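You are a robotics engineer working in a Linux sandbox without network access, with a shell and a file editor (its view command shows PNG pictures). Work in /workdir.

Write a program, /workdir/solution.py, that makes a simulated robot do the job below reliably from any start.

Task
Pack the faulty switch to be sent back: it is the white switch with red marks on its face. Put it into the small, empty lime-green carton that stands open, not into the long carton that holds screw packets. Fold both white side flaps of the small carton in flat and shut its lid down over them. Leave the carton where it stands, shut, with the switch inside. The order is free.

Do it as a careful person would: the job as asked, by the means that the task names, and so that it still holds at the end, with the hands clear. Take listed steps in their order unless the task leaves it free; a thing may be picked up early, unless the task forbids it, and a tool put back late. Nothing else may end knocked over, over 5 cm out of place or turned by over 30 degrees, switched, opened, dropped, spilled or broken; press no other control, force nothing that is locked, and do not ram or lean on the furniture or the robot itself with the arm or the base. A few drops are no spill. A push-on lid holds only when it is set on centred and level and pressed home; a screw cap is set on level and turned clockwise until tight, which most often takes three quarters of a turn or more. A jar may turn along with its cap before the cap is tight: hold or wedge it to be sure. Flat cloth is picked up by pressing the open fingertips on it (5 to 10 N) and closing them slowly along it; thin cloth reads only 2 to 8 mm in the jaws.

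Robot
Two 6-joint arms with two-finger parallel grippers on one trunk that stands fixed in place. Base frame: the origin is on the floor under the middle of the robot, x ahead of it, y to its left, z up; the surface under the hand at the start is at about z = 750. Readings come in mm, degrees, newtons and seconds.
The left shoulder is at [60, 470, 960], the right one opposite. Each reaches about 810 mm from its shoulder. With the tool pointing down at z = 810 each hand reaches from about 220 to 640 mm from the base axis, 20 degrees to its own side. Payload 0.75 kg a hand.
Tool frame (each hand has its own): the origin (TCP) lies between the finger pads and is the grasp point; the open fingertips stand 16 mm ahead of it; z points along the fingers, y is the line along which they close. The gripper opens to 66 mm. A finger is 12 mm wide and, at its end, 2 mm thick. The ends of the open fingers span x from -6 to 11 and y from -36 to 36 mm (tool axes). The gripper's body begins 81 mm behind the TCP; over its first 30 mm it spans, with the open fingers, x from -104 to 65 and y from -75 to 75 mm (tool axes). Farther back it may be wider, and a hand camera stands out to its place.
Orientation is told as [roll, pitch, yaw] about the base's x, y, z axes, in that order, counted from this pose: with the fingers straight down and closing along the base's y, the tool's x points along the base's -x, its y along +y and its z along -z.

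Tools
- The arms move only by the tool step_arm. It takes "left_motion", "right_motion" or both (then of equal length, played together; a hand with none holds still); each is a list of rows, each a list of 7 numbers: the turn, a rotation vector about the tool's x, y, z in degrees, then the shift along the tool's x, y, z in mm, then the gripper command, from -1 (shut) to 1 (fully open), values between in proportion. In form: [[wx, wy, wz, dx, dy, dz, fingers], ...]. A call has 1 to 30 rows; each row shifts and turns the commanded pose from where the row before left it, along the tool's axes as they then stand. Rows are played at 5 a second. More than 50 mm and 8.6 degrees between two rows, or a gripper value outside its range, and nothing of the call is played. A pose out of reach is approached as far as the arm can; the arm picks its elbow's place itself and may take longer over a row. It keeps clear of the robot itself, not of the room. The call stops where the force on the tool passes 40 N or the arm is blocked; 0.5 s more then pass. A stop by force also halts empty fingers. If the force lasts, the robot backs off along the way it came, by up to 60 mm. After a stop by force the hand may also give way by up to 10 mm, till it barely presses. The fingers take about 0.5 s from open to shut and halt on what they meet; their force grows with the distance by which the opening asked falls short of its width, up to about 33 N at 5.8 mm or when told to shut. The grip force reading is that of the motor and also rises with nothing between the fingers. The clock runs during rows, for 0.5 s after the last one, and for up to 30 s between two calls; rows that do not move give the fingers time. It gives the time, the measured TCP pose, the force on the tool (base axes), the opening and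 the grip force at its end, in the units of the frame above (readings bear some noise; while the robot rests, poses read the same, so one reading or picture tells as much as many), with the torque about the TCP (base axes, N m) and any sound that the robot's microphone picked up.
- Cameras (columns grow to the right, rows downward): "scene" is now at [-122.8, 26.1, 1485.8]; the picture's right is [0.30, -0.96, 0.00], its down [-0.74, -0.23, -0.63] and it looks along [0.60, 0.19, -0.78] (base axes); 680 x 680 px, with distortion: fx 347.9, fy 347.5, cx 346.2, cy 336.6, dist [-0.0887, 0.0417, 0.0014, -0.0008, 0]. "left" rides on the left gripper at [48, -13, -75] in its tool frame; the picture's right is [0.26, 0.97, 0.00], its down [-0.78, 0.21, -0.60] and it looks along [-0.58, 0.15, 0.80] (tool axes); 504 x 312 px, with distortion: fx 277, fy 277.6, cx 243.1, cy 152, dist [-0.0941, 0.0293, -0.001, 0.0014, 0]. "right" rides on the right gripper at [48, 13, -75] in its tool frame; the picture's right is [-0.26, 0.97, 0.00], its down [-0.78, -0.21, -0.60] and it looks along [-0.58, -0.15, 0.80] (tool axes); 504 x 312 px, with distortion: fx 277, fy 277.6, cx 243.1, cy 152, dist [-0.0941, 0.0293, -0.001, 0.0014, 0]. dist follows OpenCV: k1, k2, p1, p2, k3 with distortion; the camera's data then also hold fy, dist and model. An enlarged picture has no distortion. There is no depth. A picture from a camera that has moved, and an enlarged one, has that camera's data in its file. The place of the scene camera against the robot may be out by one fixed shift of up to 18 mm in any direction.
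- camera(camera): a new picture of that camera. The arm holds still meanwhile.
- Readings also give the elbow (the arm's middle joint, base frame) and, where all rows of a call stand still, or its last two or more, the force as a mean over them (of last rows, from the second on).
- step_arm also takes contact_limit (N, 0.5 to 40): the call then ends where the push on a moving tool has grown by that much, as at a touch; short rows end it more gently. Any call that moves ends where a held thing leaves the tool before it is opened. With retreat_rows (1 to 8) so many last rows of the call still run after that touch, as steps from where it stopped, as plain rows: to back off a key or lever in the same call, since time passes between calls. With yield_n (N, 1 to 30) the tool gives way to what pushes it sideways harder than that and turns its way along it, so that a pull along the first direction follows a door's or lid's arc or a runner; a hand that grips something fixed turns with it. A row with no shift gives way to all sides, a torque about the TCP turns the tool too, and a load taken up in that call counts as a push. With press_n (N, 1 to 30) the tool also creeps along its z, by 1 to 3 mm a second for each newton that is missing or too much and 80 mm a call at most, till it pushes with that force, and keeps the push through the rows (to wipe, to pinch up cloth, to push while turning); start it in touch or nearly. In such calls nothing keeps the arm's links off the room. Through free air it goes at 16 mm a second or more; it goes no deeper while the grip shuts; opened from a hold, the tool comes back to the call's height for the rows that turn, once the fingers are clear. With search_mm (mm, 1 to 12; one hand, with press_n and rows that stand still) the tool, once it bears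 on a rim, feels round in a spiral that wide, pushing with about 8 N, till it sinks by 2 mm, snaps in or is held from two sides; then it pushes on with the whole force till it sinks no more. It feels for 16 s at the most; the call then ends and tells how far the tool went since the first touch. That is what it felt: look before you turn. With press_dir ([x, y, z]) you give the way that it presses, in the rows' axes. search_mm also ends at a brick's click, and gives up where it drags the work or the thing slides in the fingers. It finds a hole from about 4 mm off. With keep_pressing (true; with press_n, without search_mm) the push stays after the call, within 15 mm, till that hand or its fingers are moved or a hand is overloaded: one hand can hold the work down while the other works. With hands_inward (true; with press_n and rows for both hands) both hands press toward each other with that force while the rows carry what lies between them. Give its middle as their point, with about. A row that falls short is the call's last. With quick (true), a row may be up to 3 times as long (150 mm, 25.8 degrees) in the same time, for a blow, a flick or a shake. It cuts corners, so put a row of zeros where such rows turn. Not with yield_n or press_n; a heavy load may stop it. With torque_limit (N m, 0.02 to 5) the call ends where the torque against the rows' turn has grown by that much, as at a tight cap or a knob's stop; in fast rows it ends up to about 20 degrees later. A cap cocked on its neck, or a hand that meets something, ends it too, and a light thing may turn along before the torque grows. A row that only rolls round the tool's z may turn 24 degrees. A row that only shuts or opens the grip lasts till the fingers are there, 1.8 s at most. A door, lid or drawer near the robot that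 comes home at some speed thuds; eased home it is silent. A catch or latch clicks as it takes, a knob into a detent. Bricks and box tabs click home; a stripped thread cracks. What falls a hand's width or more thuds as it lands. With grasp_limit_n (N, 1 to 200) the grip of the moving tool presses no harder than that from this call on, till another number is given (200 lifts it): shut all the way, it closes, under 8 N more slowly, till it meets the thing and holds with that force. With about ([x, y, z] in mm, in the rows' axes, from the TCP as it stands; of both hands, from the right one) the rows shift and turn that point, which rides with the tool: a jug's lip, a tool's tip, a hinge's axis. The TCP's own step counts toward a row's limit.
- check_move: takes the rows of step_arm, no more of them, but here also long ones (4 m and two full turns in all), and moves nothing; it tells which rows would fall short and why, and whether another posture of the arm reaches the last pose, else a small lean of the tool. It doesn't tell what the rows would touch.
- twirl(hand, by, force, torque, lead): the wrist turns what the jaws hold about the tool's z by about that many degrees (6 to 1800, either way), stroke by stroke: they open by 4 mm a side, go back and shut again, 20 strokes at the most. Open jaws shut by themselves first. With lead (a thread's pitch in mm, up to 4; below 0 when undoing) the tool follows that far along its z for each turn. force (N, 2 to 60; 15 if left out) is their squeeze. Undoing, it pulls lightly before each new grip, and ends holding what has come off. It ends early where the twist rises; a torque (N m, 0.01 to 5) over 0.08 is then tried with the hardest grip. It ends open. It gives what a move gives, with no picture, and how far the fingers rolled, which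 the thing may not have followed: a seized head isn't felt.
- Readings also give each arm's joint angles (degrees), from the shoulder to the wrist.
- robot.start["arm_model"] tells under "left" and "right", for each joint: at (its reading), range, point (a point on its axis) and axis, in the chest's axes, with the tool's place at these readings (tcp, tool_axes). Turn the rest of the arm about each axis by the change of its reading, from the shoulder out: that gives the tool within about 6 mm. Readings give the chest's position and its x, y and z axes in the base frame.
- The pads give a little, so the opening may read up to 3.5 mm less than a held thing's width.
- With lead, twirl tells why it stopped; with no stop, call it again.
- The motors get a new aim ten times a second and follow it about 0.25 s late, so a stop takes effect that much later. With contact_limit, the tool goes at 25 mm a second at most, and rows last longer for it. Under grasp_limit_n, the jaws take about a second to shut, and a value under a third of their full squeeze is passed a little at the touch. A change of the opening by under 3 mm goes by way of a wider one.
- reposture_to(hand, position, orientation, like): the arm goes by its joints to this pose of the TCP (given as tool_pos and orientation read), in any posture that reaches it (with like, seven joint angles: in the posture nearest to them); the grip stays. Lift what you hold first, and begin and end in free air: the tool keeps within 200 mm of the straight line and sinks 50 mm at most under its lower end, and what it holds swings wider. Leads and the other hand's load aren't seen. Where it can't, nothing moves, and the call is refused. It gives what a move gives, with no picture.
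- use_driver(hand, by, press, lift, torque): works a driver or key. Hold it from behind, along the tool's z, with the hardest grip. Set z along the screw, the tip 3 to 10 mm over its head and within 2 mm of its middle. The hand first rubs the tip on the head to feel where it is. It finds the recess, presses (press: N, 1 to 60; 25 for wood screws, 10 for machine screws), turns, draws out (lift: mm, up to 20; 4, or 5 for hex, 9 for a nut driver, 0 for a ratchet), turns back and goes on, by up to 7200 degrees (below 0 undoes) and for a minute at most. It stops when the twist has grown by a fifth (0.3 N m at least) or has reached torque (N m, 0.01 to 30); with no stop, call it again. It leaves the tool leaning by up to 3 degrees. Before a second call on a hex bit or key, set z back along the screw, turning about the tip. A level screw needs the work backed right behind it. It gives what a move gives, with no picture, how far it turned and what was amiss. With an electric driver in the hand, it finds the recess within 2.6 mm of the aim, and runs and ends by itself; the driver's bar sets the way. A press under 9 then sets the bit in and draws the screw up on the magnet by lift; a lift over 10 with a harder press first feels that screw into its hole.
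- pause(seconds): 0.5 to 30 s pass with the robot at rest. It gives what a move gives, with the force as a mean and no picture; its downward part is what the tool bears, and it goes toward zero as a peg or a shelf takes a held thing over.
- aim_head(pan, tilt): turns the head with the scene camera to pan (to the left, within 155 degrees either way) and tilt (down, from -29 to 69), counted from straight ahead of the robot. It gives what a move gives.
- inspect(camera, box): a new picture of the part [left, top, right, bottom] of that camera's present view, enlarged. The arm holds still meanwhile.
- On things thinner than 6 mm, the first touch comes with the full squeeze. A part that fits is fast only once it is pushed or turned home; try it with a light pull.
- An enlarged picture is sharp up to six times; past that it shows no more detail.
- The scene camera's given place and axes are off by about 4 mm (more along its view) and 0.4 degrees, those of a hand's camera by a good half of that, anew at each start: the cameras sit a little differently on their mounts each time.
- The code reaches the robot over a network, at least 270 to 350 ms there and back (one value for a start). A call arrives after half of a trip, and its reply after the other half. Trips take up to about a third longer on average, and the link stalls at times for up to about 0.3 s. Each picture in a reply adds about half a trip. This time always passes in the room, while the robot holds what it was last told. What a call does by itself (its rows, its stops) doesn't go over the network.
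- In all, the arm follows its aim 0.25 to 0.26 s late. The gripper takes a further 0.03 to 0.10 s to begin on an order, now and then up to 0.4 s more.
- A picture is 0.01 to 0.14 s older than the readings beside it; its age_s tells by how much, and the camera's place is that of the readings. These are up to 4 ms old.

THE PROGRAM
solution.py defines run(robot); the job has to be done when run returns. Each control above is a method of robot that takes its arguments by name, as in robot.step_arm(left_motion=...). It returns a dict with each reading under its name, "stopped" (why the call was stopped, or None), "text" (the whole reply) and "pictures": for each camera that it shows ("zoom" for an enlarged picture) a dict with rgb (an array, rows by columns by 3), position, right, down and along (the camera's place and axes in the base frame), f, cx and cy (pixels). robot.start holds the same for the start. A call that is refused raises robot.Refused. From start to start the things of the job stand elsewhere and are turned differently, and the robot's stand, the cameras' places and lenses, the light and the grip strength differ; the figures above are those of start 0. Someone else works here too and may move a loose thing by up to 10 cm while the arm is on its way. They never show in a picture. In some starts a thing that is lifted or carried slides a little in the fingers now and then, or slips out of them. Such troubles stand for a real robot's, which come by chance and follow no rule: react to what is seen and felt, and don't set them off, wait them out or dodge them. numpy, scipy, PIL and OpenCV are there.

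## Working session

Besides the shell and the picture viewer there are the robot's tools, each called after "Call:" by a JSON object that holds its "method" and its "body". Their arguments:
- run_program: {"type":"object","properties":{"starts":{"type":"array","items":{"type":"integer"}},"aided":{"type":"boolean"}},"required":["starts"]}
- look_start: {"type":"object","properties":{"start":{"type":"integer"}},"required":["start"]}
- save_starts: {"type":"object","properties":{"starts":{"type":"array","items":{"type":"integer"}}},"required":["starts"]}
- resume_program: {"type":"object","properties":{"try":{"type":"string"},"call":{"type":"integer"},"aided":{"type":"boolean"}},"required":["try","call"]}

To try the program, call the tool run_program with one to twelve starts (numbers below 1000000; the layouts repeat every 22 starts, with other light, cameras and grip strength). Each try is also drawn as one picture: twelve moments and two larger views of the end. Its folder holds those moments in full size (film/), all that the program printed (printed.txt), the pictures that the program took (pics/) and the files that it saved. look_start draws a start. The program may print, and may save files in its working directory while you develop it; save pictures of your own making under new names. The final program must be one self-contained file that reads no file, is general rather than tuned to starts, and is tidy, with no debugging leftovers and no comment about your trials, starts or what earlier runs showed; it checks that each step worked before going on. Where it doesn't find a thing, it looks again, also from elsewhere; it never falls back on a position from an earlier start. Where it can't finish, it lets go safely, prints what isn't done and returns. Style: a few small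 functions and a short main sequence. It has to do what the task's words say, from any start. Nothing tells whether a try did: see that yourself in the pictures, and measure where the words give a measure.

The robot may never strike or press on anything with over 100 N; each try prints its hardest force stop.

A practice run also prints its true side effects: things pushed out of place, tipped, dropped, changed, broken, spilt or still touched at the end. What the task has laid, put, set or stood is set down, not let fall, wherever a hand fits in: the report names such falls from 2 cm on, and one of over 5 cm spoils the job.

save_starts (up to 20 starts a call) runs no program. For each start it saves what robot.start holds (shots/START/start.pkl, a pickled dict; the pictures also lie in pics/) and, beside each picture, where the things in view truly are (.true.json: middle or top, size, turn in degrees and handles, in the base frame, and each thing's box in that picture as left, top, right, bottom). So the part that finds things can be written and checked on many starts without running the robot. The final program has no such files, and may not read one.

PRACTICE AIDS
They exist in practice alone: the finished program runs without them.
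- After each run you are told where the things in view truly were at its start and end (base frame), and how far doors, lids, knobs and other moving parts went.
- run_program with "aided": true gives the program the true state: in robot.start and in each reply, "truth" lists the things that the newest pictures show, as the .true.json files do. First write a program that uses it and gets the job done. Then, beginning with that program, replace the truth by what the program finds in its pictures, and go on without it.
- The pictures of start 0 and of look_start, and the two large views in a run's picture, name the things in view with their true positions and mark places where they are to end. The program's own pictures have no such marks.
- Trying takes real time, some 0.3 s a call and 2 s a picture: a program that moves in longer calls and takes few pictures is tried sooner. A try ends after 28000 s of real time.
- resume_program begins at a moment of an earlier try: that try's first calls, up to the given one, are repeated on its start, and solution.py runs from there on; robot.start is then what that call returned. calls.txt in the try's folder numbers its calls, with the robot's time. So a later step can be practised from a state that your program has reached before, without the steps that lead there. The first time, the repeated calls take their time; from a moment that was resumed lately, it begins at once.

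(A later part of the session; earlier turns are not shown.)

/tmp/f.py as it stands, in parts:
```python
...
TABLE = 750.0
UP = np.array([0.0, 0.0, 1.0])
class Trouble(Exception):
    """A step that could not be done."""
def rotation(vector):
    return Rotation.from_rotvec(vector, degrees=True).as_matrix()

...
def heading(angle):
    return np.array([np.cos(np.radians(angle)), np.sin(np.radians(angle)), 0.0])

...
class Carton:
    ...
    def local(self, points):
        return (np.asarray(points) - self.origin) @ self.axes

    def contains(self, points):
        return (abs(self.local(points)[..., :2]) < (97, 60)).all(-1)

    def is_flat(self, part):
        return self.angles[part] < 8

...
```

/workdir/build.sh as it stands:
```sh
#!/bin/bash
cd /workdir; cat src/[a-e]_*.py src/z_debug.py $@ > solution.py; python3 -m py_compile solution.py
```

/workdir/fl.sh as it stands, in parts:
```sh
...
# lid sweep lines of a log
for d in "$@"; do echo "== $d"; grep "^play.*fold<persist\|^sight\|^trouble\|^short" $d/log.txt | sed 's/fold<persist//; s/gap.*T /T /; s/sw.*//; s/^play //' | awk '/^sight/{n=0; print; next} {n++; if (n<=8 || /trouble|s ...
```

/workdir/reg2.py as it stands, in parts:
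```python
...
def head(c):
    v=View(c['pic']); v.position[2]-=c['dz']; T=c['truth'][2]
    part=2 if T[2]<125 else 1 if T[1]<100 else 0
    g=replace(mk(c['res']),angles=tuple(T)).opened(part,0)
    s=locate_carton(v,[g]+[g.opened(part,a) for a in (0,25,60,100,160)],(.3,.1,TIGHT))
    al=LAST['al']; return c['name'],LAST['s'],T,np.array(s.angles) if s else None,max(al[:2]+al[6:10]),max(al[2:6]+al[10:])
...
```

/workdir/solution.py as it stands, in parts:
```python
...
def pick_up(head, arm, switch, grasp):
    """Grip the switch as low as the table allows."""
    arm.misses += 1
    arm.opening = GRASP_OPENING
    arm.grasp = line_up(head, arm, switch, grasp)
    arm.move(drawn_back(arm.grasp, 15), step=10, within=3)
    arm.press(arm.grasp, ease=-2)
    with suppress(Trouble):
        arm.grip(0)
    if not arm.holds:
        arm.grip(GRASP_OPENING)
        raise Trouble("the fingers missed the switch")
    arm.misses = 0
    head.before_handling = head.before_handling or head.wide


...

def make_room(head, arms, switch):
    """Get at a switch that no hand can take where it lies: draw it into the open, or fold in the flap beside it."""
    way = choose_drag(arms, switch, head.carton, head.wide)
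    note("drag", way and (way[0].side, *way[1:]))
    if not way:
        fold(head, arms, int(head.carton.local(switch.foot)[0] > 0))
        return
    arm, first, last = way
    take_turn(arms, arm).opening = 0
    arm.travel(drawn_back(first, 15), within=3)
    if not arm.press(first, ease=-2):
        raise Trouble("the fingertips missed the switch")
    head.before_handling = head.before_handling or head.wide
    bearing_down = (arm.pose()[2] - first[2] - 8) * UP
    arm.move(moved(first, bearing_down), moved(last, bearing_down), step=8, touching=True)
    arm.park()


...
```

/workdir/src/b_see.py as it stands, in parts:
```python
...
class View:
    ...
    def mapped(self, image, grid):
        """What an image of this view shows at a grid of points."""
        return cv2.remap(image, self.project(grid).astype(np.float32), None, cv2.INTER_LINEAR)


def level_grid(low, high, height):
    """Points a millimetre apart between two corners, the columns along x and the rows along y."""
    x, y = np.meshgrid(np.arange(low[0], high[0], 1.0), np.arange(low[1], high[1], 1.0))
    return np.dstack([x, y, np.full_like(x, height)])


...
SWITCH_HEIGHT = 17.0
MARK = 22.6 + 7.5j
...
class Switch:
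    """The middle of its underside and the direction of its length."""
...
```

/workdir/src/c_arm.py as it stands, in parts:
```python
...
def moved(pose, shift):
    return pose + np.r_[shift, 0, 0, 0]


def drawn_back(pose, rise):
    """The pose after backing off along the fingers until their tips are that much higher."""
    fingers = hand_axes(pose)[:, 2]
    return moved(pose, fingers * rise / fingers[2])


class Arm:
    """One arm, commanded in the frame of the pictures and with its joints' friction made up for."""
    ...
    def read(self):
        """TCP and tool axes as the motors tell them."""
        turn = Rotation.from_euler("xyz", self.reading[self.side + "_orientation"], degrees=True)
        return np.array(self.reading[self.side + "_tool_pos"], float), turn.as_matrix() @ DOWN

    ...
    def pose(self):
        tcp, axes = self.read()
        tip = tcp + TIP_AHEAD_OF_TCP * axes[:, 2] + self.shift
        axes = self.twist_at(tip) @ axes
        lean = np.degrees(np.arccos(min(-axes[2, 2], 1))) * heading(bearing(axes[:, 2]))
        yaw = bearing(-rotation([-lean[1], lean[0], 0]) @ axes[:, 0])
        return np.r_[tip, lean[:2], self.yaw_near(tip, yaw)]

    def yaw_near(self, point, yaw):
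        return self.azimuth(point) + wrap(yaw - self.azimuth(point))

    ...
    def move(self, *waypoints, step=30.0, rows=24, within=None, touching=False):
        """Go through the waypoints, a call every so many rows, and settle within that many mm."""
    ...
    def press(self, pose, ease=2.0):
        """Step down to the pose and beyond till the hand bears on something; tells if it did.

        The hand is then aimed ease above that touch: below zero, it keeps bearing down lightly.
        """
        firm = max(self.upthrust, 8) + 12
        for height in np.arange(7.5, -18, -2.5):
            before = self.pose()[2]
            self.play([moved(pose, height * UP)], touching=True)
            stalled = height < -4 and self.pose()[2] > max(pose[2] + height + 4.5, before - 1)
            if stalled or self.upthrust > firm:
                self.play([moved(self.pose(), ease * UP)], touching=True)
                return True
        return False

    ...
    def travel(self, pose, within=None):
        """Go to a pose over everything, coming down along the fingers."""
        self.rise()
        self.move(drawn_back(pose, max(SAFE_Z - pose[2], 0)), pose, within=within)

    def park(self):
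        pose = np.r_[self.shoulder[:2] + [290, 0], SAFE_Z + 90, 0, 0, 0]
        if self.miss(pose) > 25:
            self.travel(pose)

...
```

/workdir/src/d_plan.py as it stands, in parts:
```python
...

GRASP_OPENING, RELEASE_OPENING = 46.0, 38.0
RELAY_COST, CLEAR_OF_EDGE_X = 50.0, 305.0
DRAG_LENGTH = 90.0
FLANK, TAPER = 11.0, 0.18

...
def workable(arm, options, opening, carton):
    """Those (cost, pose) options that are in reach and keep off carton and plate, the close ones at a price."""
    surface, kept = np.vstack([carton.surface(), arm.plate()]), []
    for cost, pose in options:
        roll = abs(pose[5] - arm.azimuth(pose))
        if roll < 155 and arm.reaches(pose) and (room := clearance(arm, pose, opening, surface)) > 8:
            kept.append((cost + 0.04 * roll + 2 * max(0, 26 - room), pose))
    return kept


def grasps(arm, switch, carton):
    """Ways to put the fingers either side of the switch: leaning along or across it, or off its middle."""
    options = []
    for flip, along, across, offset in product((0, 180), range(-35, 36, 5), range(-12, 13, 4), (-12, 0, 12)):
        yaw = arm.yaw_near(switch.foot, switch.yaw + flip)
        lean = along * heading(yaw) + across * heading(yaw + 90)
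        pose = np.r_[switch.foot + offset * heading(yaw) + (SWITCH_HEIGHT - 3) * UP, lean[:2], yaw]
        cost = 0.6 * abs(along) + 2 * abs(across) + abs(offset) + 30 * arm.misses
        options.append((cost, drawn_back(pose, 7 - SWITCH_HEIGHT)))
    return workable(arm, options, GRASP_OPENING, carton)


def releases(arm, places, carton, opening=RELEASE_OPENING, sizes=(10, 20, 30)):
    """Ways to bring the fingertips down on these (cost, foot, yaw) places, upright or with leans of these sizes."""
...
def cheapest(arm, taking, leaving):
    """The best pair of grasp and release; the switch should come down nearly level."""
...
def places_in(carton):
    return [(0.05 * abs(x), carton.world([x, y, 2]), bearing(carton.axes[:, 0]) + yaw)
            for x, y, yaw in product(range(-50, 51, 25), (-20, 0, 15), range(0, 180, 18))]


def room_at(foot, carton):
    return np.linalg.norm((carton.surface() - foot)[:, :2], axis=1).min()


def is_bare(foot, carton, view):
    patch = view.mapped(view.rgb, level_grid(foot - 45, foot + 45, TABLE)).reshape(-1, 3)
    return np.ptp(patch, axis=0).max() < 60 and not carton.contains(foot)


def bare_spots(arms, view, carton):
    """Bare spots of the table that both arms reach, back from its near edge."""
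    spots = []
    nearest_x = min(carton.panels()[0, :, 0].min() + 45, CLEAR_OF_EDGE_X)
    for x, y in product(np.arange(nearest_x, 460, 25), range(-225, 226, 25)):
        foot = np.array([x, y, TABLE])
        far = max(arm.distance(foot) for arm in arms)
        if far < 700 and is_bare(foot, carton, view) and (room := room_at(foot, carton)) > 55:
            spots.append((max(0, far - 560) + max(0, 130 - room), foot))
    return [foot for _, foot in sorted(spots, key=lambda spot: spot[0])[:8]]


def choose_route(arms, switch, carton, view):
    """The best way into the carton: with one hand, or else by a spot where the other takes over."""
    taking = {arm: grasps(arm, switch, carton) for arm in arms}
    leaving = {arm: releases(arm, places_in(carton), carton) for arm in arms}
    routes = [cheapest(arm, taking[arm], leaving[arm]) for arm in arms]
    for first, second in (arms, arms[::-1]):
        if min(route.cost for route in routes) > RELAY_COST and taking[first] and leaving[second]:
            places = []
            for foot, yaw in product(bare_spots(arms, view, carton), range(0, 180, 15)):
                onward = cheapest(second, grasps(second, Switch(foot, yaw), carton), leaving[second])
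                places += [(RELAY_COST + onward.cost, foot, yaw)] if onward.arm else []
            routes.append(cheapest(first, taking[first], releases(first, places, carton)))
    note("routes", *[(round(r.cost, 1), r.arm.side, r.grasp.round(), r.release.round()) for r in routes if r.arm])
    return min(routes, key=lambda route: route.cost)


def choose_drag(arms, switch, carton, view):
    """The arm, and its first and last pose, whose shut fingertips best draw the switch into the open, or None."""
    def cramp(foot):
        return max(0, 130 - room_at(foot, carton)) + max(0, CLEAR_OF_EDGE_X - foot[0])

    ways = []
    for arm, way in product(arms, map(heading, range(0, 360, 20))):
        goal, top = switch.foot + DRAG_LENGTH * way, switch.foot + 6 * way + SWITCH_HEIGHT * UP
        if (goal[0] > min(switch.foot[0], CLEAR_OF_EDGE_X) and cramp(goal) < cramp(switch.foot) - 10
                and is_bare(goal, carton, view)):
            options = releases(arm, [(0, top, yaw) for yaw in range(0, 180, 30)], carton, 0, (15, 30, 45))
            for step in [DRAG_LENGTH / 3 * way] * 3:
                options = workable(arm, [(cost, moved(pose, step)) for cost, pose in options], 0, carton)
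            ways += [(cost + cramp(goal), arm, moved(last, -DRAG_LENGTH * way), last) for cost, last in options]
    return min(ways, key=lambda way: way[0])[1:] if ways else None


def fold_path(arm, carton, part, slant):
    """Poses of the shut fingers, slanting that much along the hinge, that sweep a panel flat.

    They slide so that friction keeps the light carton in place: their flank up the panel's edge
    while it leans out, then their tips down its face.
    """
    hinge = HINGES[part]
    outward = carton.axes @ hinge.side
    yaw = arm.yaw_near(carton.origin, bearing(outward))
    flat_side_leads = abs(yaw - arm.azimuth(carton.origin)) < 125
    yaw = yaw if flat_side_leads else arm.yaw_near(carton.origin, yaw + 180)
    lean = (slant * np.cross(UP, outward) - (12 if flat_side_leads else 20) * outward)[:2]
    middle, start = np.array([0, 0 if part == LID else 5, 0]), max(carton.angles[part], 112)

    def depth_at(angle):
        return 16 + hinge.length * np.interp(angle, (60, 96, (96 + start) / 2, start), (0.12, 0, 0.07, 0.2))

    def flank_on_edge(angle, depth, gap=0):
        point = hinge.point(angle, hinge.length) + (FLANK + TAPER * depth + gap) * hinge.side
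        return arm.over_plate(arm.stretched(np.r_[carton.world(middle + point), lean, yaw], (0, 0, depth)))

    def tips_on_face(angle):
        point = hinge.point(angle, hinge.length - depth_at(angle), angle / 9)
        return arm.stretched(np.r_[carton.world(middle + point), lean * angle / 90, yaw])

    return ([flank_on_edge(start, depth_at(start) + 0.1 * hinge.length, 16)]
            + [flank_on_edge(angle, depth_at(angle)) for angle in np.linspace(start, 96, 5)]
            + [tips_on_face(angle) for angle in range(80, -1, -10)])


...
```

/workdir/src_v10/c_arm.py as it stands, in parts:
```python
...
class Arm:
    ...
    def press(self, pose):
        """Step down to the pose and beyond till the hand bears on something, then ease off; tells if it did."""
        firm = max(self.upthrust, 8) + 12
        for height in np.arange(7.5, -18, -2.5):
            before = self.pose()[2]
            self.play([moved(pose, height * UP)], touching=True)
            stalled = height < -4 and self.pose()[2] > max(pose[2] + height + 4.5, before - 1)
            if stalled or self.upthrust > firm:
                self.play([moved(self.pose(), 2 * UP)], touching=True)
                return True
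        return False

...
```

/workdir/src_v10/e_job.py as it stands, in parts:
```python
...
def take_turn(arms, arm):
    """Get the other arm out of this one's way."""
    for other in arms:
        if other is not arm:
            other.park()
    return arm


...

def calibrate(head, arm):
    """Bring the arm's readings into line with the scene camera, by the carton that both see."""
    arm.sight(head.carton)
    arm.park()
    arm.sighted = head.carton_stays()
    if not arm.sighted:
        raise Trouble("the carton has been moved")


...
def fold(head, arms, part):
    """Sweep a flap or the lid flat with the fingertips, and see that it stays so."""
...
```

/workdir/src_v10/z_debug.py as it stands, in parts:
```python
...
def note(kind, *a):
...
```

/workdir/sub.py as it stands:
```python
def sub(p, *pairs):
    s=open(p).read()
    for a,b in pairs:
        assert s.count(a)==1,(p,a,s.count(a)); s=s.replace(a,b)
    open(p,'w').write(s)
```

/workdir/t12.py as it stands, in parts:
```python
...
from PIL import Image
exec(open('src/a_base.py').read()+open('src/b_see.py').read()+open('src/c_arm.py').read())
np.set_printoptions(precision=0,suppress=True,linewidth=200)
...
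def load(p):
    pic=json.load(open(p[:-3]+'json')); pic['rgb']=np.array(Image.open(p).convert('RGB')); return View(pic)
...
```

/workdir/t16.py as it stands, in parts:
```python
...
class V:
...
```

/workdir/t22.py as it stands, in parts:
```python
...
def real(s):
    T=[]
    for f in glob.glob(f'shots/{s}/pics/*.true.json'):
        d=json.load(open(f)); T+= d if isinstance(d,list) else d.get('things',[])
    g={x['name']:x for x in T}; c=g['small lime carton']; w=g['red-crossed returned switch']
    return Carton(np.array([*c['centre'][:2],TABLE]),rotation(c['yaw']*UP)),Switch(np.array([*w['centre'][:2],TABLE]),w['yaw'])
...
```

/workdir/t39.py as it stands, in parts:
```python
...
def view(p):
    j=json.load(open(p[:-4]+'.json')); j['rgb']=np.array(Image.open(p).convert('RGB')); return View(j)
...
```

```bash
cd /workdir && python3 - <<'EOF'
from sub import sub
s=open('src/d_plan.py').read()
a=s.index('def choose_drag'); b=s.index('def fold_path')
s=s[:a]+'''def choose_drag(arms, switch, carton, view):
    """The arm, its pose on an end of the switch and the shift that best draws it into the open, or None."""
    def cramp(foot):
        return max(0, 130 - room_at(foot, carton)) + max(0, CLEAR_OF_EDGE_X - foot[0])

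    def is_better(foot):
        return (cramp(foot) < cramp(switch.foot) - 10 and foot[0] > min(switch.foot[0], CLEAR_OF_EDGE_X)
                and is_bare(foot, 28, carton, view))

    ends = [switch.foot + SWITCH_HEIGHT * UP + end * heading(switch.yaw) for end in (-MARK.real, MARK.real)]
    shifts = [length * heading(way) for length, way in product((80, 120), range(0, 360, 20))]
    ways = []
    for arm in arms:
        touches = releases(arm, product([0], ends, range(0, 180, 30)), carton, 0, (15, 30, 45))
        for shift in (shift for shift in shifts if is_better(switch.foot + shift)):
            options = touches
            for step in [shift / 3] * 3:
                options = workable(arm, [(cost, moved(pose, step)) for cost, pose in options], 0, carton)
            ways += [(cost + cramp(switch.foot + shift), arm, moved(pose, -shift), shift) for cost, pose in options]
    return min(ways, key=lambda way: way[0])[1:] if ways else None


'''+s[b:]
open('src/d_plan.py','w').write(s)
sub('src/d_plan.py',("DRAG_LENGTH = 90.0\n",""),
('''def is_bare(foot, carton, view):
    patch = view.mapped(view.rgb, level_grid(foot - 45, foot + 45, TABLE))''','''def is_bare(foot, half, carton, view):
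    patch = view.mapped(view.rgb, level_grid(foot - half, foot + half, TABLE))'''),
("is_bare(foot, carton, view) and (room","is_bare(foot, 45, carton, view) and (room"),
("surface)) > 8:\n            kept.append((cost + 0.04 * roll + 2 * max(0, 26 - room), pose))",
 "surface)) > 3:\n            kept.append((cost + 0.04 * roll + 2 * max(0, 26 - room) + 60 * (room < 8), pose))"))
s=open('src/e_job.py').read()
a=s.index('def make_room'); b=s.index('def calibrate')
s=s[:a]+'''def drag(head, arm, pose, shift):
    """Slide the switch over the table with the shut fingertips bearing on it."""
    arm.opening = 0
    arm.travel(drawn_back(pose, 15), within=3)
    if not arm.press(pose, ease=0):
        raise Trouble("the fingertips missed the switch")
    head.before_handling = head.before_handling or head.wide
    bearing_down = moved(arm.pose(), -6 * UP)
    arm.move(bearing_down, moved(bearing_down, shift), step=8, touching=True)
    arm.park()


def make_room(head, arms, switch):
    """Where there is no route: draw a hemmed-in switch into the open, or else fold in the flap on its side."""
    carton = head.carton
    flap = int(carton.local(switch.foot)[0] > 0)
    hemmed_in = not any(grasps(arm, switch, carton) for arm in arms)
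    way = (hemmed_in or carton.is_flat(flap)) and choose_drag(arms, switch, carton, head.wide)
    note("drag", way and (way[0].side, *way[1:]))
    if way:
        drag(head, take_turn(arms, way[0]), *way[1:])
    else:
        fold(head, arms, flap)


'''+s[b:]
s=s.replace("arm.press(arm.grasp, ease=-2)","arm.press(arm.grasp, ease=0)")
open('src/e_job.py','w').write(s)
sub('src/c_arm.py',('''        """Step down to the pose and beyond till the hand bears on something; tells if it did.

        The hand is then aimed ease above that touch: below zero, it keeps bearing down lightly.
        """''','''        """Step down to the pose and beyond till the hand bears on something, then ease off; tells if it did."""'''))
EOF
cat > t47.py <<'EOF'
import sys
JOBS=eval(sys.argv[1]); sys.argv[1:]=['[]']
from t22 import *
from PIL import Image
def one(job):
    n,k=job
    c,s=real(n); arms=[Arm(R,x) for x in ('right','left')]; r=np.random.default_rng(k); t=time.time()
    pic=json.load(open(f'shots/{n}/pics/000_scene.json')); pic['rgb']=np.array(Image.open(f'shots/{n}/pics/000_scene.png').convert('RGB'))
    sh=np.r_[r.uniform(-14,14,2),0]
    for a in arms: a.shift=sh+r.normal(size=3)*4; a.twist=rotation(r.normal(size=3)*[1,1,3])
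    c=replace(c,origin=c.origin+sh); s=Switch(s.foot+sh,s.yaw)
    rt=choose_route(arms,s,c,V()); out=[]
    if rt.arm and not c.contains(rt.release[:3]):
        o=[a for a in arms if a is not rt.arm][0]; L=releases(o,places_in(c),c)
        for d in ((0,0),(7,0),(-7,0),(0,7),(0,-7)):
            on=cheapest(o,grasps(o,Switch(np.r_[rt.release[:2]+d,TABLE],rt.release[5]+r.normal()*3),c),L)
            out.append(on.arm and round(on.cost))
    return job,round(rt.cost,1),rt.arm and rt.arm.side,rt.release,out,round(time.time()-t)
with Pool() as P:
    for x in P.imap(one,JOBS): print(*x,flush=True)
EOF
time python3 t47.py '[(18,k) for k in range(12)]+[(n,k) for n in (8,16,14) for k in range(4)]'
```

```text
(18, 0) 186.9 right [ 298. -125.  756.  -16.   11.  180.] [172, 115, 99, 102, 172] 33
(18, 1) 233.5 right [ 295. -125.  753.   -8.    6.  150.] [162, 170, 159, None, None] 32
(18, 2) 179.5 right [ 288. -125.  755.    6.    8.   15.] [98, 99, 96, 169, None] 36
(18, 3) 249.9 right [ 283. -150.  753.    0.    0.  135.] [None, None, None, 189, None] 27
(18, 4) 166.5 right [ 282. -125.  754.   -8.    5.  135.] [154, 159, None, 148, 144] 34
(18, 5) 179.4 right [ 303. -125.  755.    6.    8.   -0.] [105, 185, 177, 187, None] 34
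(18, 6) 172.1 right [ 271. -125.  755.    5.    9.    0.] [171, 173, 165, 107, 160] 40
(18, 7) 169.0 right [ 273. -125.  756.   -2.   10.    0.] [93, 96, 165, 162, 173] 41
(18, 8) 171.7 right [ 290. -100.  759.   -5.   19.    0.] [155, 163, 161, 90, 167] 37
(18, 9) 148.3 right [ 280. -125.  755.   -2.   10.   15.] [80, 82, 91, 148, 89] 35
(18, 10) 182.4 right [ 307. -125.  758.   -3.   20.   15.] [100, 104, 160, 102, 89] 36
(18, 11) 177.1 right [ 284. -125.  755.    5.    8.   15.] [95, 86, 87, 83, 89] 31
(8, 0) 165.9 right [ 305. -100.  759.   -4.   20.    0.] [164, 106, 157, 158, 106] 22
(8, 1) 165.7 right [ 305. -100.  755.   -2.   10.   15.] [106, 104, 96, 107, 106] 34
(8, 2) 173.8 right [ 305. -100.  757.   -4.   20.   15.] [103, 110, 100, 98, 100] 23
(8, 3) 254.9 right [ 303. -100.  759.   -4.   20.    0.] [None, None, 114, None, 190] 29
(16, 0) 105.8 left [ 304.  146.  757.    0.    0. -176.] [] 116
(16, 1) 105.9 left [ 300.  165.  757.    0.    0. -176.] [] 43
(16, 2) 88.7 left [ 293.  146.  757.    0.    0. -176.] [] 49
(16, 3) 119.5 right [ 265. -100.  754.   -9.    5.  135.] [53, 54, 58, 63, 65] 40
(14, 0) 79.1 right [312.   0. 753.   0.   0. 105.] [26, 26, 26, 26, 26] 82
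(14, 1) 79.1 right [284.   0. 753.   0.   0.  90.] [27, 27, 35, 27, 28] 60
(14, 2) 78.9 right [277.   0. 753.   0.   0.  90.] [27, 27, 35, 27, 27] 64
(14, 3) 79.0 right [272.   0. 753.   0.   0.  90.] [27, 27, 31, 27, 27] 70
real	8m55.279s
user	17m16.886s
sys	0m0.319s
```

```bash
cd /workdir && python3 - <<'EOF'
from sub import sub
sub('src/d_plan.py',
('''def grasps(arm, switch, carton):
    """Ways to put the fingers either side of the switch: leaning along or across it, or off its middle."""
    options = []
    for flip, along, across, offset in product((0, 180), range(-35, 36, 5), range(-12, 13, 4), (-12, 0, 12)):
        yaw = arm.yaw_near(switch.foot, switch.yaw + flip)
''','''def grasps(arm, switch, carton, skews=(-8, 0, 8)):
    """Ways to put the fingers either side of the switch: leaning along or across it, off its middle or askew."""
    options = []
    for flip, skew, along, across, offset in product((0, 180), skews, range(-35, 36, 5), range(-12, 13, 4), OFFSETS):
        yaw = arm.yaw_near(switch.foot, switch.yaw + flip + skew)
'''),
("+ abs(offset) + 30 * arm.misses","+ abs(offset) + 4 * abs(skew) + 30 * arm.misses"),
("grasps(second, Switch(foot, yaw), carton)","grasps(second, Switch(foot, yaw), carton, skews=[0])"),
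("GRASP_OPENING, RELEASE_OPENING = 46.0, 38.0\n","GRASP_OPENING, RELEASE_OPENING = 46.0, 38.0\nOFFSETS = (-12, 0, 12)\n"))
EOF
time python3 t47.py '[(18,k) for k in range(6)]+[(8,k) for k in (0,3)]'
```

```text
(18, 0) 186.9 right [ 298. -125.  756.  -16.   11.  180.] [140, 115, 99, 102, 172] 47
(18, 1) 233.5 right [ 295. -125.  753.   -8.    6.  150.] [162, 170, 159, None, None] 33
(18, 2) 179.5 right [ 288. -125.  755.    6.    8.   15.] [98, 99, 96, 128, 135] 47
(18, 3) 249.9 right [ 283. -150.  753.    0.    0.  135.] [None, None, None, 189, None] 37
(18, 4) 166.5 right [ 282. -125.  754.   -8.    5.  135.] [154, 159, 173, 148, 126] 42
(18, 5) 179.4 right [ 303. -125.  755.    6.    8.   -0.] [105, 185, 177, 143, 218] 34
(8, 0) 165.9 right [ 305. -100.  759.   -4.   20.    0.] [135, 106, 125, 136, 106] 38
(8, 3) 254.9 right [ 303. -100.  759.   -4.   20.    0.] [221, None, 114, 220, 190] 31
real	2m37.762s
user	5m7.769s
sys	0m0.171s
```

```bash
cd /workdir && ./build.sh exp/hem.py
```

```text
(no output)
```

Call:
{"method": "run_program", "body": {"starts": [18,7,15], "aided": true}}

```text
start 18: the program ran to its end; ended at 400 s after 168 calls; force stops 0; side effects: none; picture: runs/032_start18/film.png
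truly, at the start (base frame, mm): red-crossed returned switch middle [273.0, -228.0, 758.0], turned 103.0 degrees; small lime carton middle [338.0, 123.0, 782.0], turned 133.0 degrees; small lime carton left flap middle [414.0, 30.0, 838.0], turned to 130.0 degrees (shut 0.0, open 175.0); small lime carton right flap middle [252.0, 207.0, 838.0], turned to 130.0 degrees (shut 0.0, open 175.0); small lime carton lid middle [260.0, 51.0, 870.0], turned to 130.2 degrees (shut 0.0, open 170.0); blue bottle cap middle [298.0, 310.0, 758.0], turned -90.0 degrees; green card scrap middle [510.0, -16.0, 753.0], its own corners [[481.0, 0.0, 753.0], [516.0, -49.0, 753.0], [539.0, -32.0, 752.0], [504.0, 16.0, 754.0]], 100% lying open; piano switch rocker middle [273.0, -228.0, 769.0], turned to 0.0 degrees (shut 0.0, open 10.0); clear wrapper middle [534.0, -125.0, 754.0], its own corners [[563.0, -182.0, 752.0], [580.0, -83.0, 752.0], [510.0, -67.0, 755.0], [485.0, -164.0, 752.0]], 98% lying open; clear wrapper middle [549.0, 264.0, 756.0], its own corners [[491.0, 238.0, 756.0], [597.0, 223.0, 753.0], [607.0, 289.0, 760.0], [502.0, 307.0, 753.0]], 100% lying open; clear wrapper middle [554.0, 166.0, 755.0], its own corners [[495.0, 186.0, 753.0], [565.0, 104.0, 753.0], [614.0, 150.0, 755.0], [546.0, 227.0, 757.0]], 98% lying open; clear wrapper middle [598.0, 61.0, 755.0], its own corners [[552.0, 36.0, 752.0], [626.0, 18.0, 764.0], [645.0, 82.0, 752.0], [567.0, 105.0, 754.0]], 95% lying open; clear wrapper middle [583.0, 360.0, 757.0], its own corners [[529.0, 375.0, 755.0], [583.0, 305.0, 755.0], [638.0, 345.0, 762.0], [585.0, 415.0, 758.0]], 100% lying open; piano switch rocker middle [659.0, -16.0, 771.0], turned to 0.0 degrees (shut 0.0, open 10.0); wrapped piano switch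 middle [659.0, -16.0, 761.0], turned -35.0 degrees; small brown card middle [635.0, 350.0, 753.0], its own corners [[488.0, 246.0, 753.0], [788.0, 255.0, 752.0], [781.0, 455.0, 752.0], [482.0, 446.0, 752.0]], 100% lying open
truly, at the end (base frame, mm): red-crossed returned switch middle [332.0, 112.0, 760.0], turned -138.0 degrees; small lime carton middle [339.0, 121.0, 782.0], turned 133.0 degrees; small lime carton left flap middle [416.0, 28.0, 838.0], turned to 130.1 degrees (shut 0.0, open 175.0); small lime carton right flap middle [253.0, 204.0, 838.0], turned to 130.1 degrees (shut 0.0, open 175.0); small lime carton lid middle [261.0, 49.0, 870.0], turned to 130.3 degrees (shut 0.0, open 170.0); blanking plate middle [454.0, -526.0, 768.0], turned 180.0 degrees; spare phone middle [314.0, -568.0, 755.0], turned -82.0 degrees; blanking plate middle [518.0, -515.0, 782.0], turned -97.0 degrees; blanking plate middle [503.0, -523.0, 766.0], turned 37.0 degrees; blue bottle cap middle [298.0, 310.0, 758.0], turned -90.0 degrees; blanking plate middle [505.0, -550.0, 765.0], turned -180.0 degrees; earbud case lid middle [399.0, -668.0, 774.0], turned to -0.0 degrees (shut 0.0, open 100.0); green bottle cap middle [491.0, -588.0, 762.0], turned -90.0 degrees; blanking plate middle [542.0, -511.0, 764.0], turned -97.0 degrees; earbud case middle [399.0, -667.0, 760.0], turned -42.0 degrees; fennel sachet middle [504.0, -589.0, 754.0], its own corners [[464.0, -554.0, 754.0], [464.0, -624.0, 754.0], [545.0, -624.0, 754.0], [545.0, -554.0, 754.0]], 100% lying open
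truly, parts that move: small lime carton left flap turns from 0 (shut) to 175 (open) degrees: 130 at the start, 130 to 130.1 on the way, 130.1 at the end; small lime carton right flap turns from 0 (shut) to 175 (open) degrees: 130 at the start, 130 to 130.1 on the way, 130.1 at the end; small lime carton lid turns from 0 (shut) to 170 (open) degrees: 130.2 at the start, 130.2 to 130.3 on the way, 130.3 at the end; piano switch rocker turns from 0 (shut) to 10 (open) degrees: 0 at the start, 0 to 0 on the way, 0 at the end; piano switch rocker turns from 0 (shut) to 10 (open) degrees: 0 at the start, 0 to 0 on the way, 0 at the end; earbud case lid turns from 0 (shut) to 100 (open) degrees: -0 at the start, -0 to -0 on the way, -0 at the end; piano switch rocker turns from 0 (shut) to 10 (open) degrees: 0 at the start, 0 to 0 on the way, 0 at the end; piano switch rocker turns from 0 (shut) to 10 (open) degrees: 0 at the start, 0 to 10 on the way, 10 at the end
Setback: practice drop
Setback: the fingertips missed the switch
True

start 7: the program ran to its end; ended at 241 s after 104 calls; force stops 0; side effects: none; picture: runs/032_start7/film.png
truly, at the start (base frame, mm): red-crossed returned switch middle [401.0, -210.0, 758.0], turned -37.0 degrees; small lime carton middle [331.0, -34.0, 782.0], turned 32.0 degrees; small lime carton left flap middle [225.0, -91.0, 838.0], turned to 130.0 degrees (shut 0.0, open 175.0); small lime carton right flap middle [430.0, 35.0, 838.0], turned to 130.0 degrees (shut 0.0, open 175.0); small lime carton lid middle [275.0, 57.0, 870.0], turned to 130.2 degrees (shut 0.0, open 170.0); blue bottle cap middle [345.0, 177.0, 758.0], turned -90.0 degrees; piano switch rocker middle [401.0, -210.0, 769.0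], turned to 0.0 degrees (shut 0.0, open 10.0)
truly, at the end (base frame, mm): red-crossed returned switch middle [435.0, -73.0, 762.0], turned 9.0 degrees; small lime carton middle [331.0, -34.0, 782.0], turned 32.0 degrees; small lime carton left flap middle [225.0, -91.0, 838.0], turned to 130.0 degrees (shut 0.0, open 175.0); small lime carton right flap middle [430.0, 35.0, 838.0], turned to 130.0 degrees (shut 0.0, open 175.0); small lime carton lid middle [275.0, 57.0, 870.0], turned to 130.2 degrees (shut 0.0, open 170.0); spare phone middle [314.0, -518.0, 755.0], turned -82.0 degrees; blanking plate middle [454.0, -476.0, 768.0], turned 180.0 degrees; earbud case lid middle [399.0, -618.0, 774.0], turned to -0.0 degrees (shut 0.0, open 100.0); blanking plate middle [518.0, -465.0, 782.0], turned -97.0 degrees; earbud case middle [399.0, -617.0, 760.0], turned -42.0 degrees; green bottle cap middle [491.0, -538.0, 762.0], turned -90.0 degrees; blanking plate middle [503.0, -473.0, 766.0], turned 37.0 degrees; blanking plate middle [505.0, -500.0, 765.0], turned -180.0 degrees; fennel sachet middle [505.0, -539.0, 754.0], its own corners [[464.0, -504.0, 754.0], [464.0, -574.0, 754.0], [545.0, -574.0, 754.0], [545.0, -504.0, 754.0]], 100% lying open; blanking plate middle [542.0, -461.0, 764.0], turned -97.0 degrees; blanking plate middle [576.0, -489.0, 774.0], turned 152.0 degrees
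truly, parts that move: small lime carton left flap turns from 0 (shut) to 175 (open) degrees: 130 at the start, 130 to 130 on the way, 130 at the end; small lime carton right flap turns from 0 (shut) to 175 (open) degrees: 130 at the start, 130 to 130 on the way, 130 at the end; small lime carton lid turns from 0 (shut) to 170 (open) degrees: 130.2 at the start, 130.2 to 130.2 on the way, 130.2 at the end; piano switch rocker turns from 0 (shut) to 10 (open) degrees: 0 at the start, 0 to 0 on the way, 0 at the end; earbud case lid turns from 0 (shut) to 100 (open) degrees: -0 at the start, -0 to -0 on the way, -0 at the end; piano switch rocker turns from 0 (shut) to 10 (open) degrees: 0 at the start, 0 to 0 on the way, 0 at the end; piano switch rocker turns from 0 (shut) to 10 (open) degrees: 0 at the start, 0 to 0 on the way, 0 at the end; piano switch rocker turns from 0 (shut) to 10 (open) degrees: -0 at the start, -0 to -0 on the way, -0 at the end
Setback: practice drop
Setback: the fingertips missed the switch
Setback: the fingertips missed the switch
Setback: the fingertips missed the switch
False

start 15: the program ran to its end; ended at 301 s after 129 calls; force stops 0; side effects: none; picture: runs/032_start15/film.png
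truly, at the start (base frame, mm): red-crossed returned switch middle [387.0, -189.0, 758.0], turned -110.0 degrees; small lime carton middle [322.0, 18.0, 782.0], turned 64.0 degrees; small lime carton left flap middle [263.0, -87.0, 838.0], turned to 130.0 degrees (shut 0.0, open 175.0); small lime carton right flap middle [369.0, 129.0, 838.0], turned to 130.0 degrees (shut 0.0, open 175.0); small lime carton lid middle [226.0, 65.0, 870.0], turned to 130.2 degrees (shut 0.0, open 170.0); piano switch rocker middle [387.0, -189.0, 769.0], turned to 0.0 degrees (shut 0.0, open 10.0); clear wrapper middle [534.0, -125.0, 754.0], its own corners [[563.0, -182.0, 752.0], [580.0, -83.0, 752.0], [510.0, -67.0, 755.0], [485.0, -164.0, 752.0]], 98% lying open; green card scrap middle [510.0, -16.0, 753.0], its own corners [[481.0, 0.0, 753.0], [516.0, -49.0, 753.0], [539.0, -32.0, 752.0], [504.0, 16.0, 754.0]], 100% lying open; wrapped screw packet middle [616.0, -276.0, 757.0], its own corners [[634.0, -292.0, 757.0], [625.0, -254.0, 756.0], [597.0, -261.0, 757.0], [607.0, -298.0, 757.0]], 100% lying open; wrapped screw packet middle [648.0, -196.0, 757.0], its own corners [[642.0, -173.0, 756.0], [628.0, -208.0, 756.0], [655.0, -219.0, 757.0], [668.0, -183.0, 757.0]], 100% lying open; piano switch rocker middle [667.0, -146.0, 771.0], turned to 0.0 degrees (shut 0.0, open 10.0); blue bottle cap middle [345.0, 396.0, 758.0], turned -90.0 degrees; clear switch sleeve middle [660.0, -165.0, 761.0], its own corners [[660.0, -102.0, 762.0], [620.0, -215.0, 759.0], [658.0, -229.0, 759.0], [700.0, -116.0, 762.0]], 84% lying open; clear switch sleeve middle [624.0, -308.0, 761.0], its own corners [[660.0, -359.0, 762.0], [628.0, -244.0, 759.0], [589.0, -254.0, 759.0], [619.0, -371.0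, 762.0]], 83% lying open; wrapped piano switch middle [667.0, -146.0, 761.0], turned -110.0 degrees; piano switch rocker middle [629.0, -327.0, 771.0], turned to 0.0 degrees (shut 0.0, open 10.0)
truly, at the end (base frame, mm): red-crossed returned switch middle [306.0, 31.0, 760.0], turned 154.0 degrees; small lime carton middle [317.0, 23.0, 782.0], turned 64.0 degrees; small lime carton left flap middle [257.0, -82.0, 838.0], turned to 130.1 degrees (shut 0.0, open 175.0); small lime carton right flap middle [364.0, 133.0, 838.0], turned to 130.1 degrees (shut 0.0, open 175.0); small lime carton lid middle [221.0, 70.0, 870.0], turned to 130.3 degrees (shut 0.0, open 170.0); blue bottle cap middle [345.0, 396.0, 758.0], turned -90.0 degrees; blanking plate middle [454.0, -526.0, 768.0], turned 180.0 degrees; spare phone middle [314.0, -568.0, 755.0], turned -82.0 degrees; blanking plate middle [518.0, -515.0, 782.0], turned -97.0 degrees; blanking plate middle [503.0, -523.0, 766.0], turned 37.0 degrees; blanking plate middle [505.0, -550.0, 765.0], turned -180.0 degrees; earbud case lid middle [399.0, -668.0, 774.0], turned to -0.0 degrees (shut 0.0, open 100.0); green bottle cap middle [491.0, -588.0, 762.0], turned -90.0 degrees; blanking plate middle [542.0, -511.0, 764.0], turned -97.0 degrees; earbud case middle [399.0, -667.0, 760.0], turned -42.0 degrees; fennel sachet middle [504.0, -589.0, 754.0], its own corners [[464.0, -554.0, 754.0], [464.0, -624.0, 754.0], [545.0, -624.0, 754.0], [545.0, -554.0, 754.0]], 100% lying open
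truly, parts that move: small lime carton left flap turns from 0 (shut) to 175 (open) degrees: 130 at the start, 130 to 130.1 on the way, 130.1 at the end; small lime carton right flap turns from 0 (shut) to 175 (open) degrees: 130 at the start, 130 to 130.1 on the way, 130.1 at the end; small lime carton lid turns from 0 (shut) to 170 (open) degrees: 130.2 at the start, 130.2 to 130.3 on the way, 130.3 at the end; piano switch rocker turns from 0 (shut) to 10 (open) degrees: 0 at the start, 0 to 0 on the way, 0 at the end; piano switch rocker turns from 0 (shut) to 10 (open) degrees: 0 at the start, 0 to 0 on the way, 0 at the end; piano switch rocker turns from 0 (shut) to 10 (open) degrees: 0 at the start, 0 to 0 on the way, 0 at the end; earbud case lid turns from 0 (shut) to 100 (open) degrees: -0 at the start, -0 to -0 on the way, -0 at the end; piano switch rocker turns from 0 (shut) to 10 (open) degrees: 0 at the start, 0 to 0 on the way, 0 at the end
Setback: practice drop
Setback: the fingertips missed the switch
True
```

```bash
cd /workdir && for s in 18 7 15; do echo == $s; grep "^HEM\|^drag\|^trouble\|drag<\|<drag\|^spot\|^routes" runs/032_start$s/log.txt | sed 's/T \[.*sw/sw/; s/np.float64//g; s/array//g; s/  */ /g; s/press<drag //; s/gap 0.0//' | cut -c1-130 | awk '/HEM/{f=1} f' | awk '!/^play/ || NR%2' | head -30; done
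```

```text
== 18
HEM [339.7 -49.6 750. ] 174.24730359379785 [339.7 -49.6 778. -5.9 29.4 -5.8]
trouble practice drop
spot [337. -52.8 750. ] -8.1
spot [336.9 -52.8 750. ] -8.1
routes
drag ('right', ([314.6, -49.6, 770. , -10.7, 43.7, 60. ]), ([ 20.8, -118.2, 0. ]))
play r 157.7 travel<drag [319 -59 789 -11 44 60] err [0.7 5.5 4.3] Fz 6.4  sw [329 -55 758] 172 0
play r 159.9 [314 -47 781 -11 44 60] err [-1.1 2.9 3.1] Fz 6.3  sw [329 -55 758] 172 0
play r 162.0 [313 -49 774 -11 44 60] err [-1.9 0.4 1.5] Fz 4.8  sw [329 -55 758] 172 0
play r 164.0 [316 -47 773 -10 44 60] err [1.6 3.1 5. ] Fz 7.1  sw [332 -52 759] 172 0
play r 166.1 [312 -47 767 -11 44 60] err [-2.8 2.4 4.2] Fz 6.0  click sw [328 -55 769] 161 38
play r 168.3 [313 -45 766 -11 45 60] err [0.2 0.4 0. ] Fz 6.0  sw [330 -54 768] 161 39
spot [346.4 -52. 750. ] -4.1
spot [346.3 -52.1 750. ] -4.3
routes
drag ('right', ([323.7, -50.4, 770. , -10. , 43.9, 60. ]), ([ 20.8, -118.2, 0. ]))
play r 201.8 travel<drag [321 -56 791 -10 44 61] err [-5.7 9.2 6.5] Fz 6.3  sw [338 -54 758] 176 0
play r 204.2 travel<drag [325 -64 785 -10 44 60] err [-1.6 1.5 -0.2] Fz -2.3  sw [338 -54 758] 176 0
play r 206.3 [323 -48 776 -10 44 60] err [-0.8 2.1 0.9] Fz 6.0  sw [338 -54 758] 176 0
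play r 208.3 [324 -49 772 -10 44 60] err [0.2 1.5 1.8] Fz 7.9  sw [340 -52 759] 176 2
play r 210.4 [323 -50 765 -10 44 60] err [-1. 0.2 -0. ] Fz 7.3  sw [338 -50 768] -177 38
play r 212.4 [323 -50 761 -10 44 60] err [-0.7 -0.1 0.5] Fz 6.3  sw [338 -50 769] -173 51
play r 214.5 [324 -50 756 -10 44 60] err [0.4 0.8 1.1] Fz 7.6  sw [342 -48 769] -172 51
trouble the fingertips missed the switch
spot [359.2 -45.1 750. ] 8.7
spot [359.1 -45.2 750. ] -171.3
routes ((353.4), 'right', ([354., -45., 754., 31., 18., 17.]), ([ 280., -100., 760., -26., 15., 180.]))
spot [357.9 -40.7 754.3] 8.4
spot [359.1 -41.2 753.1] 9.1
spot [264.5 -96. 750. ] 173.8
== 7
HEM [444.9 -79.9 750. ] 26.229272620782098 [444.9 -79.9 778. -21.4 21.1 26.2]
trouble practice drop
spot [451. -71.5 750. ] 31.3
spot None
routes
drag ('right', ([470.3, -59.8, 770. , -0. , 30. , 30. ]), ([-13.9, -78.8, 0. ]))
play r 136.8 travel<drag [465 -68 783 0 30 30] err [-5.1 0.8 -2.2] Fz 5.0  sw [435 -73 762] 9 80
play r 139.3 travel<drag [469 -67 784 0 30 30] err [-1.4 1.5 -0.9] Fz 1.4  sw [435 -73 762] 9 80
play r 141.6 [469 -60 775 0 30 30] err [-1.8 0.2 0.3] Fz 3.8  sw [435 -73 762] 9 80
play r 143.7 [469 -59 771 0 30 30] err [-1.1 0.3 0.8] Fz 3.1  sw [435 -73 762] 9 80
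play r 145.8 [470 -60 766 0 30 30] err [ 0.1 -0.6 0.8] Fz 5.2  sw [435 -73 762] 9 80
play r 148.0 [472 -59 761 0 30 30] err [1.3 0.4 1.4] Fz 4.5  sw [435 -73 762] 9 80
play r 150.1 [470 -61 755 0 30 30] err [-0.5 -1.1 -0.1] Fz 5.2  sw [435 -73 762] 9 80
trouble the fingertips missed the switch
spot [451.2 -71.8 750. ] 31.4
spot None
routes
drag ('right', ([470.5, -60. , 770. , 0. , 30. , 30. ]), ([-13.9, -78.8, 0. ]))
play r 180.3 travel<drag [470 -69 785 0 30 30] err [-0. -0.2 -0.3] Fz 5.2  sw [435 -73 762] 9 80
play r 182.4 [471 -60 774 0 30 30] err [ 0.2 -0.2 -1.4] Fz 4.7  sw [435 -73 762] 9 80
play r 184.7 [470 -60 769 0 30 30] err [-0.8 0.2 -0.9] Fz 3.4  sw [435 -73 762] 9 80
play r 186.8 [472 -58 766 0 30 30] err [1.3 1.5 0.6] Fz 5.3  sw [435 -73 762] 9 80
play r 189.0 [471 -59 760 0 30 30] err [ 0.8 1.5 -0. ] Fz 2.7  sw [435 -73 762] 9 80
play r 191.1 [469 -60 753 0 30 30] err [-1.2 -0.1 -2. ] Fz 5.5  sw [435 -73 762] 9 80
trouble the fingertips missed the switch
spot [451.1 -71.5 750. ] 31.4
spot None
routes
drag ('right', ([470.3, -59.8, 770. , -0. , 30. , 30. ]), ([-13.9, -78.8, 0. ]))
play r 219.8 travel<drag [467 -67 781 -1 29 30] err [-3.4 1.5 -3.6] Fz -4.9  sw [435 -73 762] 9 80
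== 15
HEM [401.7 -31.5 750. ] 47.96179428276695 [401.7 -31.5 778. -23.7 18.4 48. ]
trouble practice drop
spot [409.5 -34.5 750. ] 45.0
spot [409.2 -35.8 750. ] 48.4
routes
drag ('right', ([424.2, -18.9, 770. , -1.6, 14.9, 60. ]), ([ 40. , -69.3, 0. ]))
play r 157.2 travel<drag [420 -24 780 -2 14 60] err [-4.6 -0.8 -5.4] Fz 3.3  sw [396 -45 758] -131 0
play r 159.8 travel<drag [424 -21 785 -1 15 60] err [-0.3 1.9 -0.4] Fz -6.7  sw [396 -45 758] -131 0
play r 161.9 [424 -18 775 -2 15 60] err [-0.6 0.5 0.4] Fz 5.1  sw [396 -45 758] -131 0
play r 164.1 [425 -18 773 -1 15 60] err [0.8 1.1 2.6] Fz 6.0  sw [396 -45 760] -131 4
play r 166.2 [424 -18 765 -2 15 60] err [0.1 0.4 0.4] Fz 4.7  sw [397 -43 768] -133 41
play r 168.3 [425 -18 761 -2 15 60] err [0.4 0.4 0.9] Fz 4.1  sw [398 -43 769] -134 51
play r 170.5 [424 -19 756 -2 15 60] err [0.2 0.1 1. ] Fz 6.9  sw [388 -52 758] -136 0
trouble the fingertips missed the switch
spot None
spot None
spot None
spot None
spot [391.2 -45.2 750. ] -136.6
spot [390. -45.4 750. ] -136.9
routes
drag ('right', ([406.5, -29.9, 770. , -23.6, 18.6, 60. ]), ([ 61.3, -51.4, 0. ]))
play r 206.2 travel<drag [412 -34 783 -24 18 60] err [-1.8 1.7 -2. ] Fz -3.9  sw [387 -54 758] -137 0
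play r 208.7 travel<drag [412 -34 782 -24 18 60] err [-1.6 0.8 -3.2] Fz -7.5  sw [387 -54 758] -137 0
play r 211.0 [407 -30 775 -23 19 60] err [ 1. -0.1 0.3] Fz -2.0  sw [387 -54 758] -137 0
play r 213.2 [408 -29 772 -24 19 60] err [1.1 0.9 2.2] Fz 8.6  sw [387 -54 758] -137 0
play r 215.3 [409 -27 772 -23 19 60] err [2.8 2.7 6.7] Fz 12.2  sw [387 -52 761] -137 9
play r 219.9 drag<make_room [473 -80 765 -23 18 61] err [ 3.4 -1.1 -0.7] Fz 2.2  sw [397 -53 758] -155 0
spot None
spot None
```

```bash
cd /workdir && python3 - <<'EOF'
from sub import sub
sub('src/d_plan.py',
("its pose on an end of the switch and","its pose on top of the switch and"),
("    ends = [switch.foot + SWITCH_HEIGHT * UP + end * heading(switch.yaw) for end in (-MARK.real, MARK.real)]\n",
 "    tops = [(0, switch.foot + SWITCH_HEIGHT * UP, yaw) for yaw in range(0, 180, 30)]\n"),
("    shifts = [length * heading(way) for length, way in product((80, 120), range(0, 360, 20))]\n",
 "    shifts = [length * heading(way) for length, way in product((80, 120), range(0, 360, 20))]\n"),
("releases(arm, product([0], ends, range(0, 180, 30)), carton, 0, (15, 30, 45))","releases(arm, tops, carton, 0, (15, 30, 45))"))
sub('src/e_job.py',
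('''    if not arm.press(pose, ease=0):
        raise Trouble("the fingertips missed the switch")
    head.before_handling = head.before_handling or head.wide
    bearing_down = moved(arm.pose(), -6 * UP)
''','''    head.before_handling = head.before_handling or head.wide
    if not arm.press(pose, ease=0):
        arm.misses += 1
        raise Trouble("the fingertips missed the switch")
    bearing_down = moved(arm.pose(), -8 * UP)
'''))
EOF
./build.sh exp/hem.py && echo ok
```

```text
ok
```

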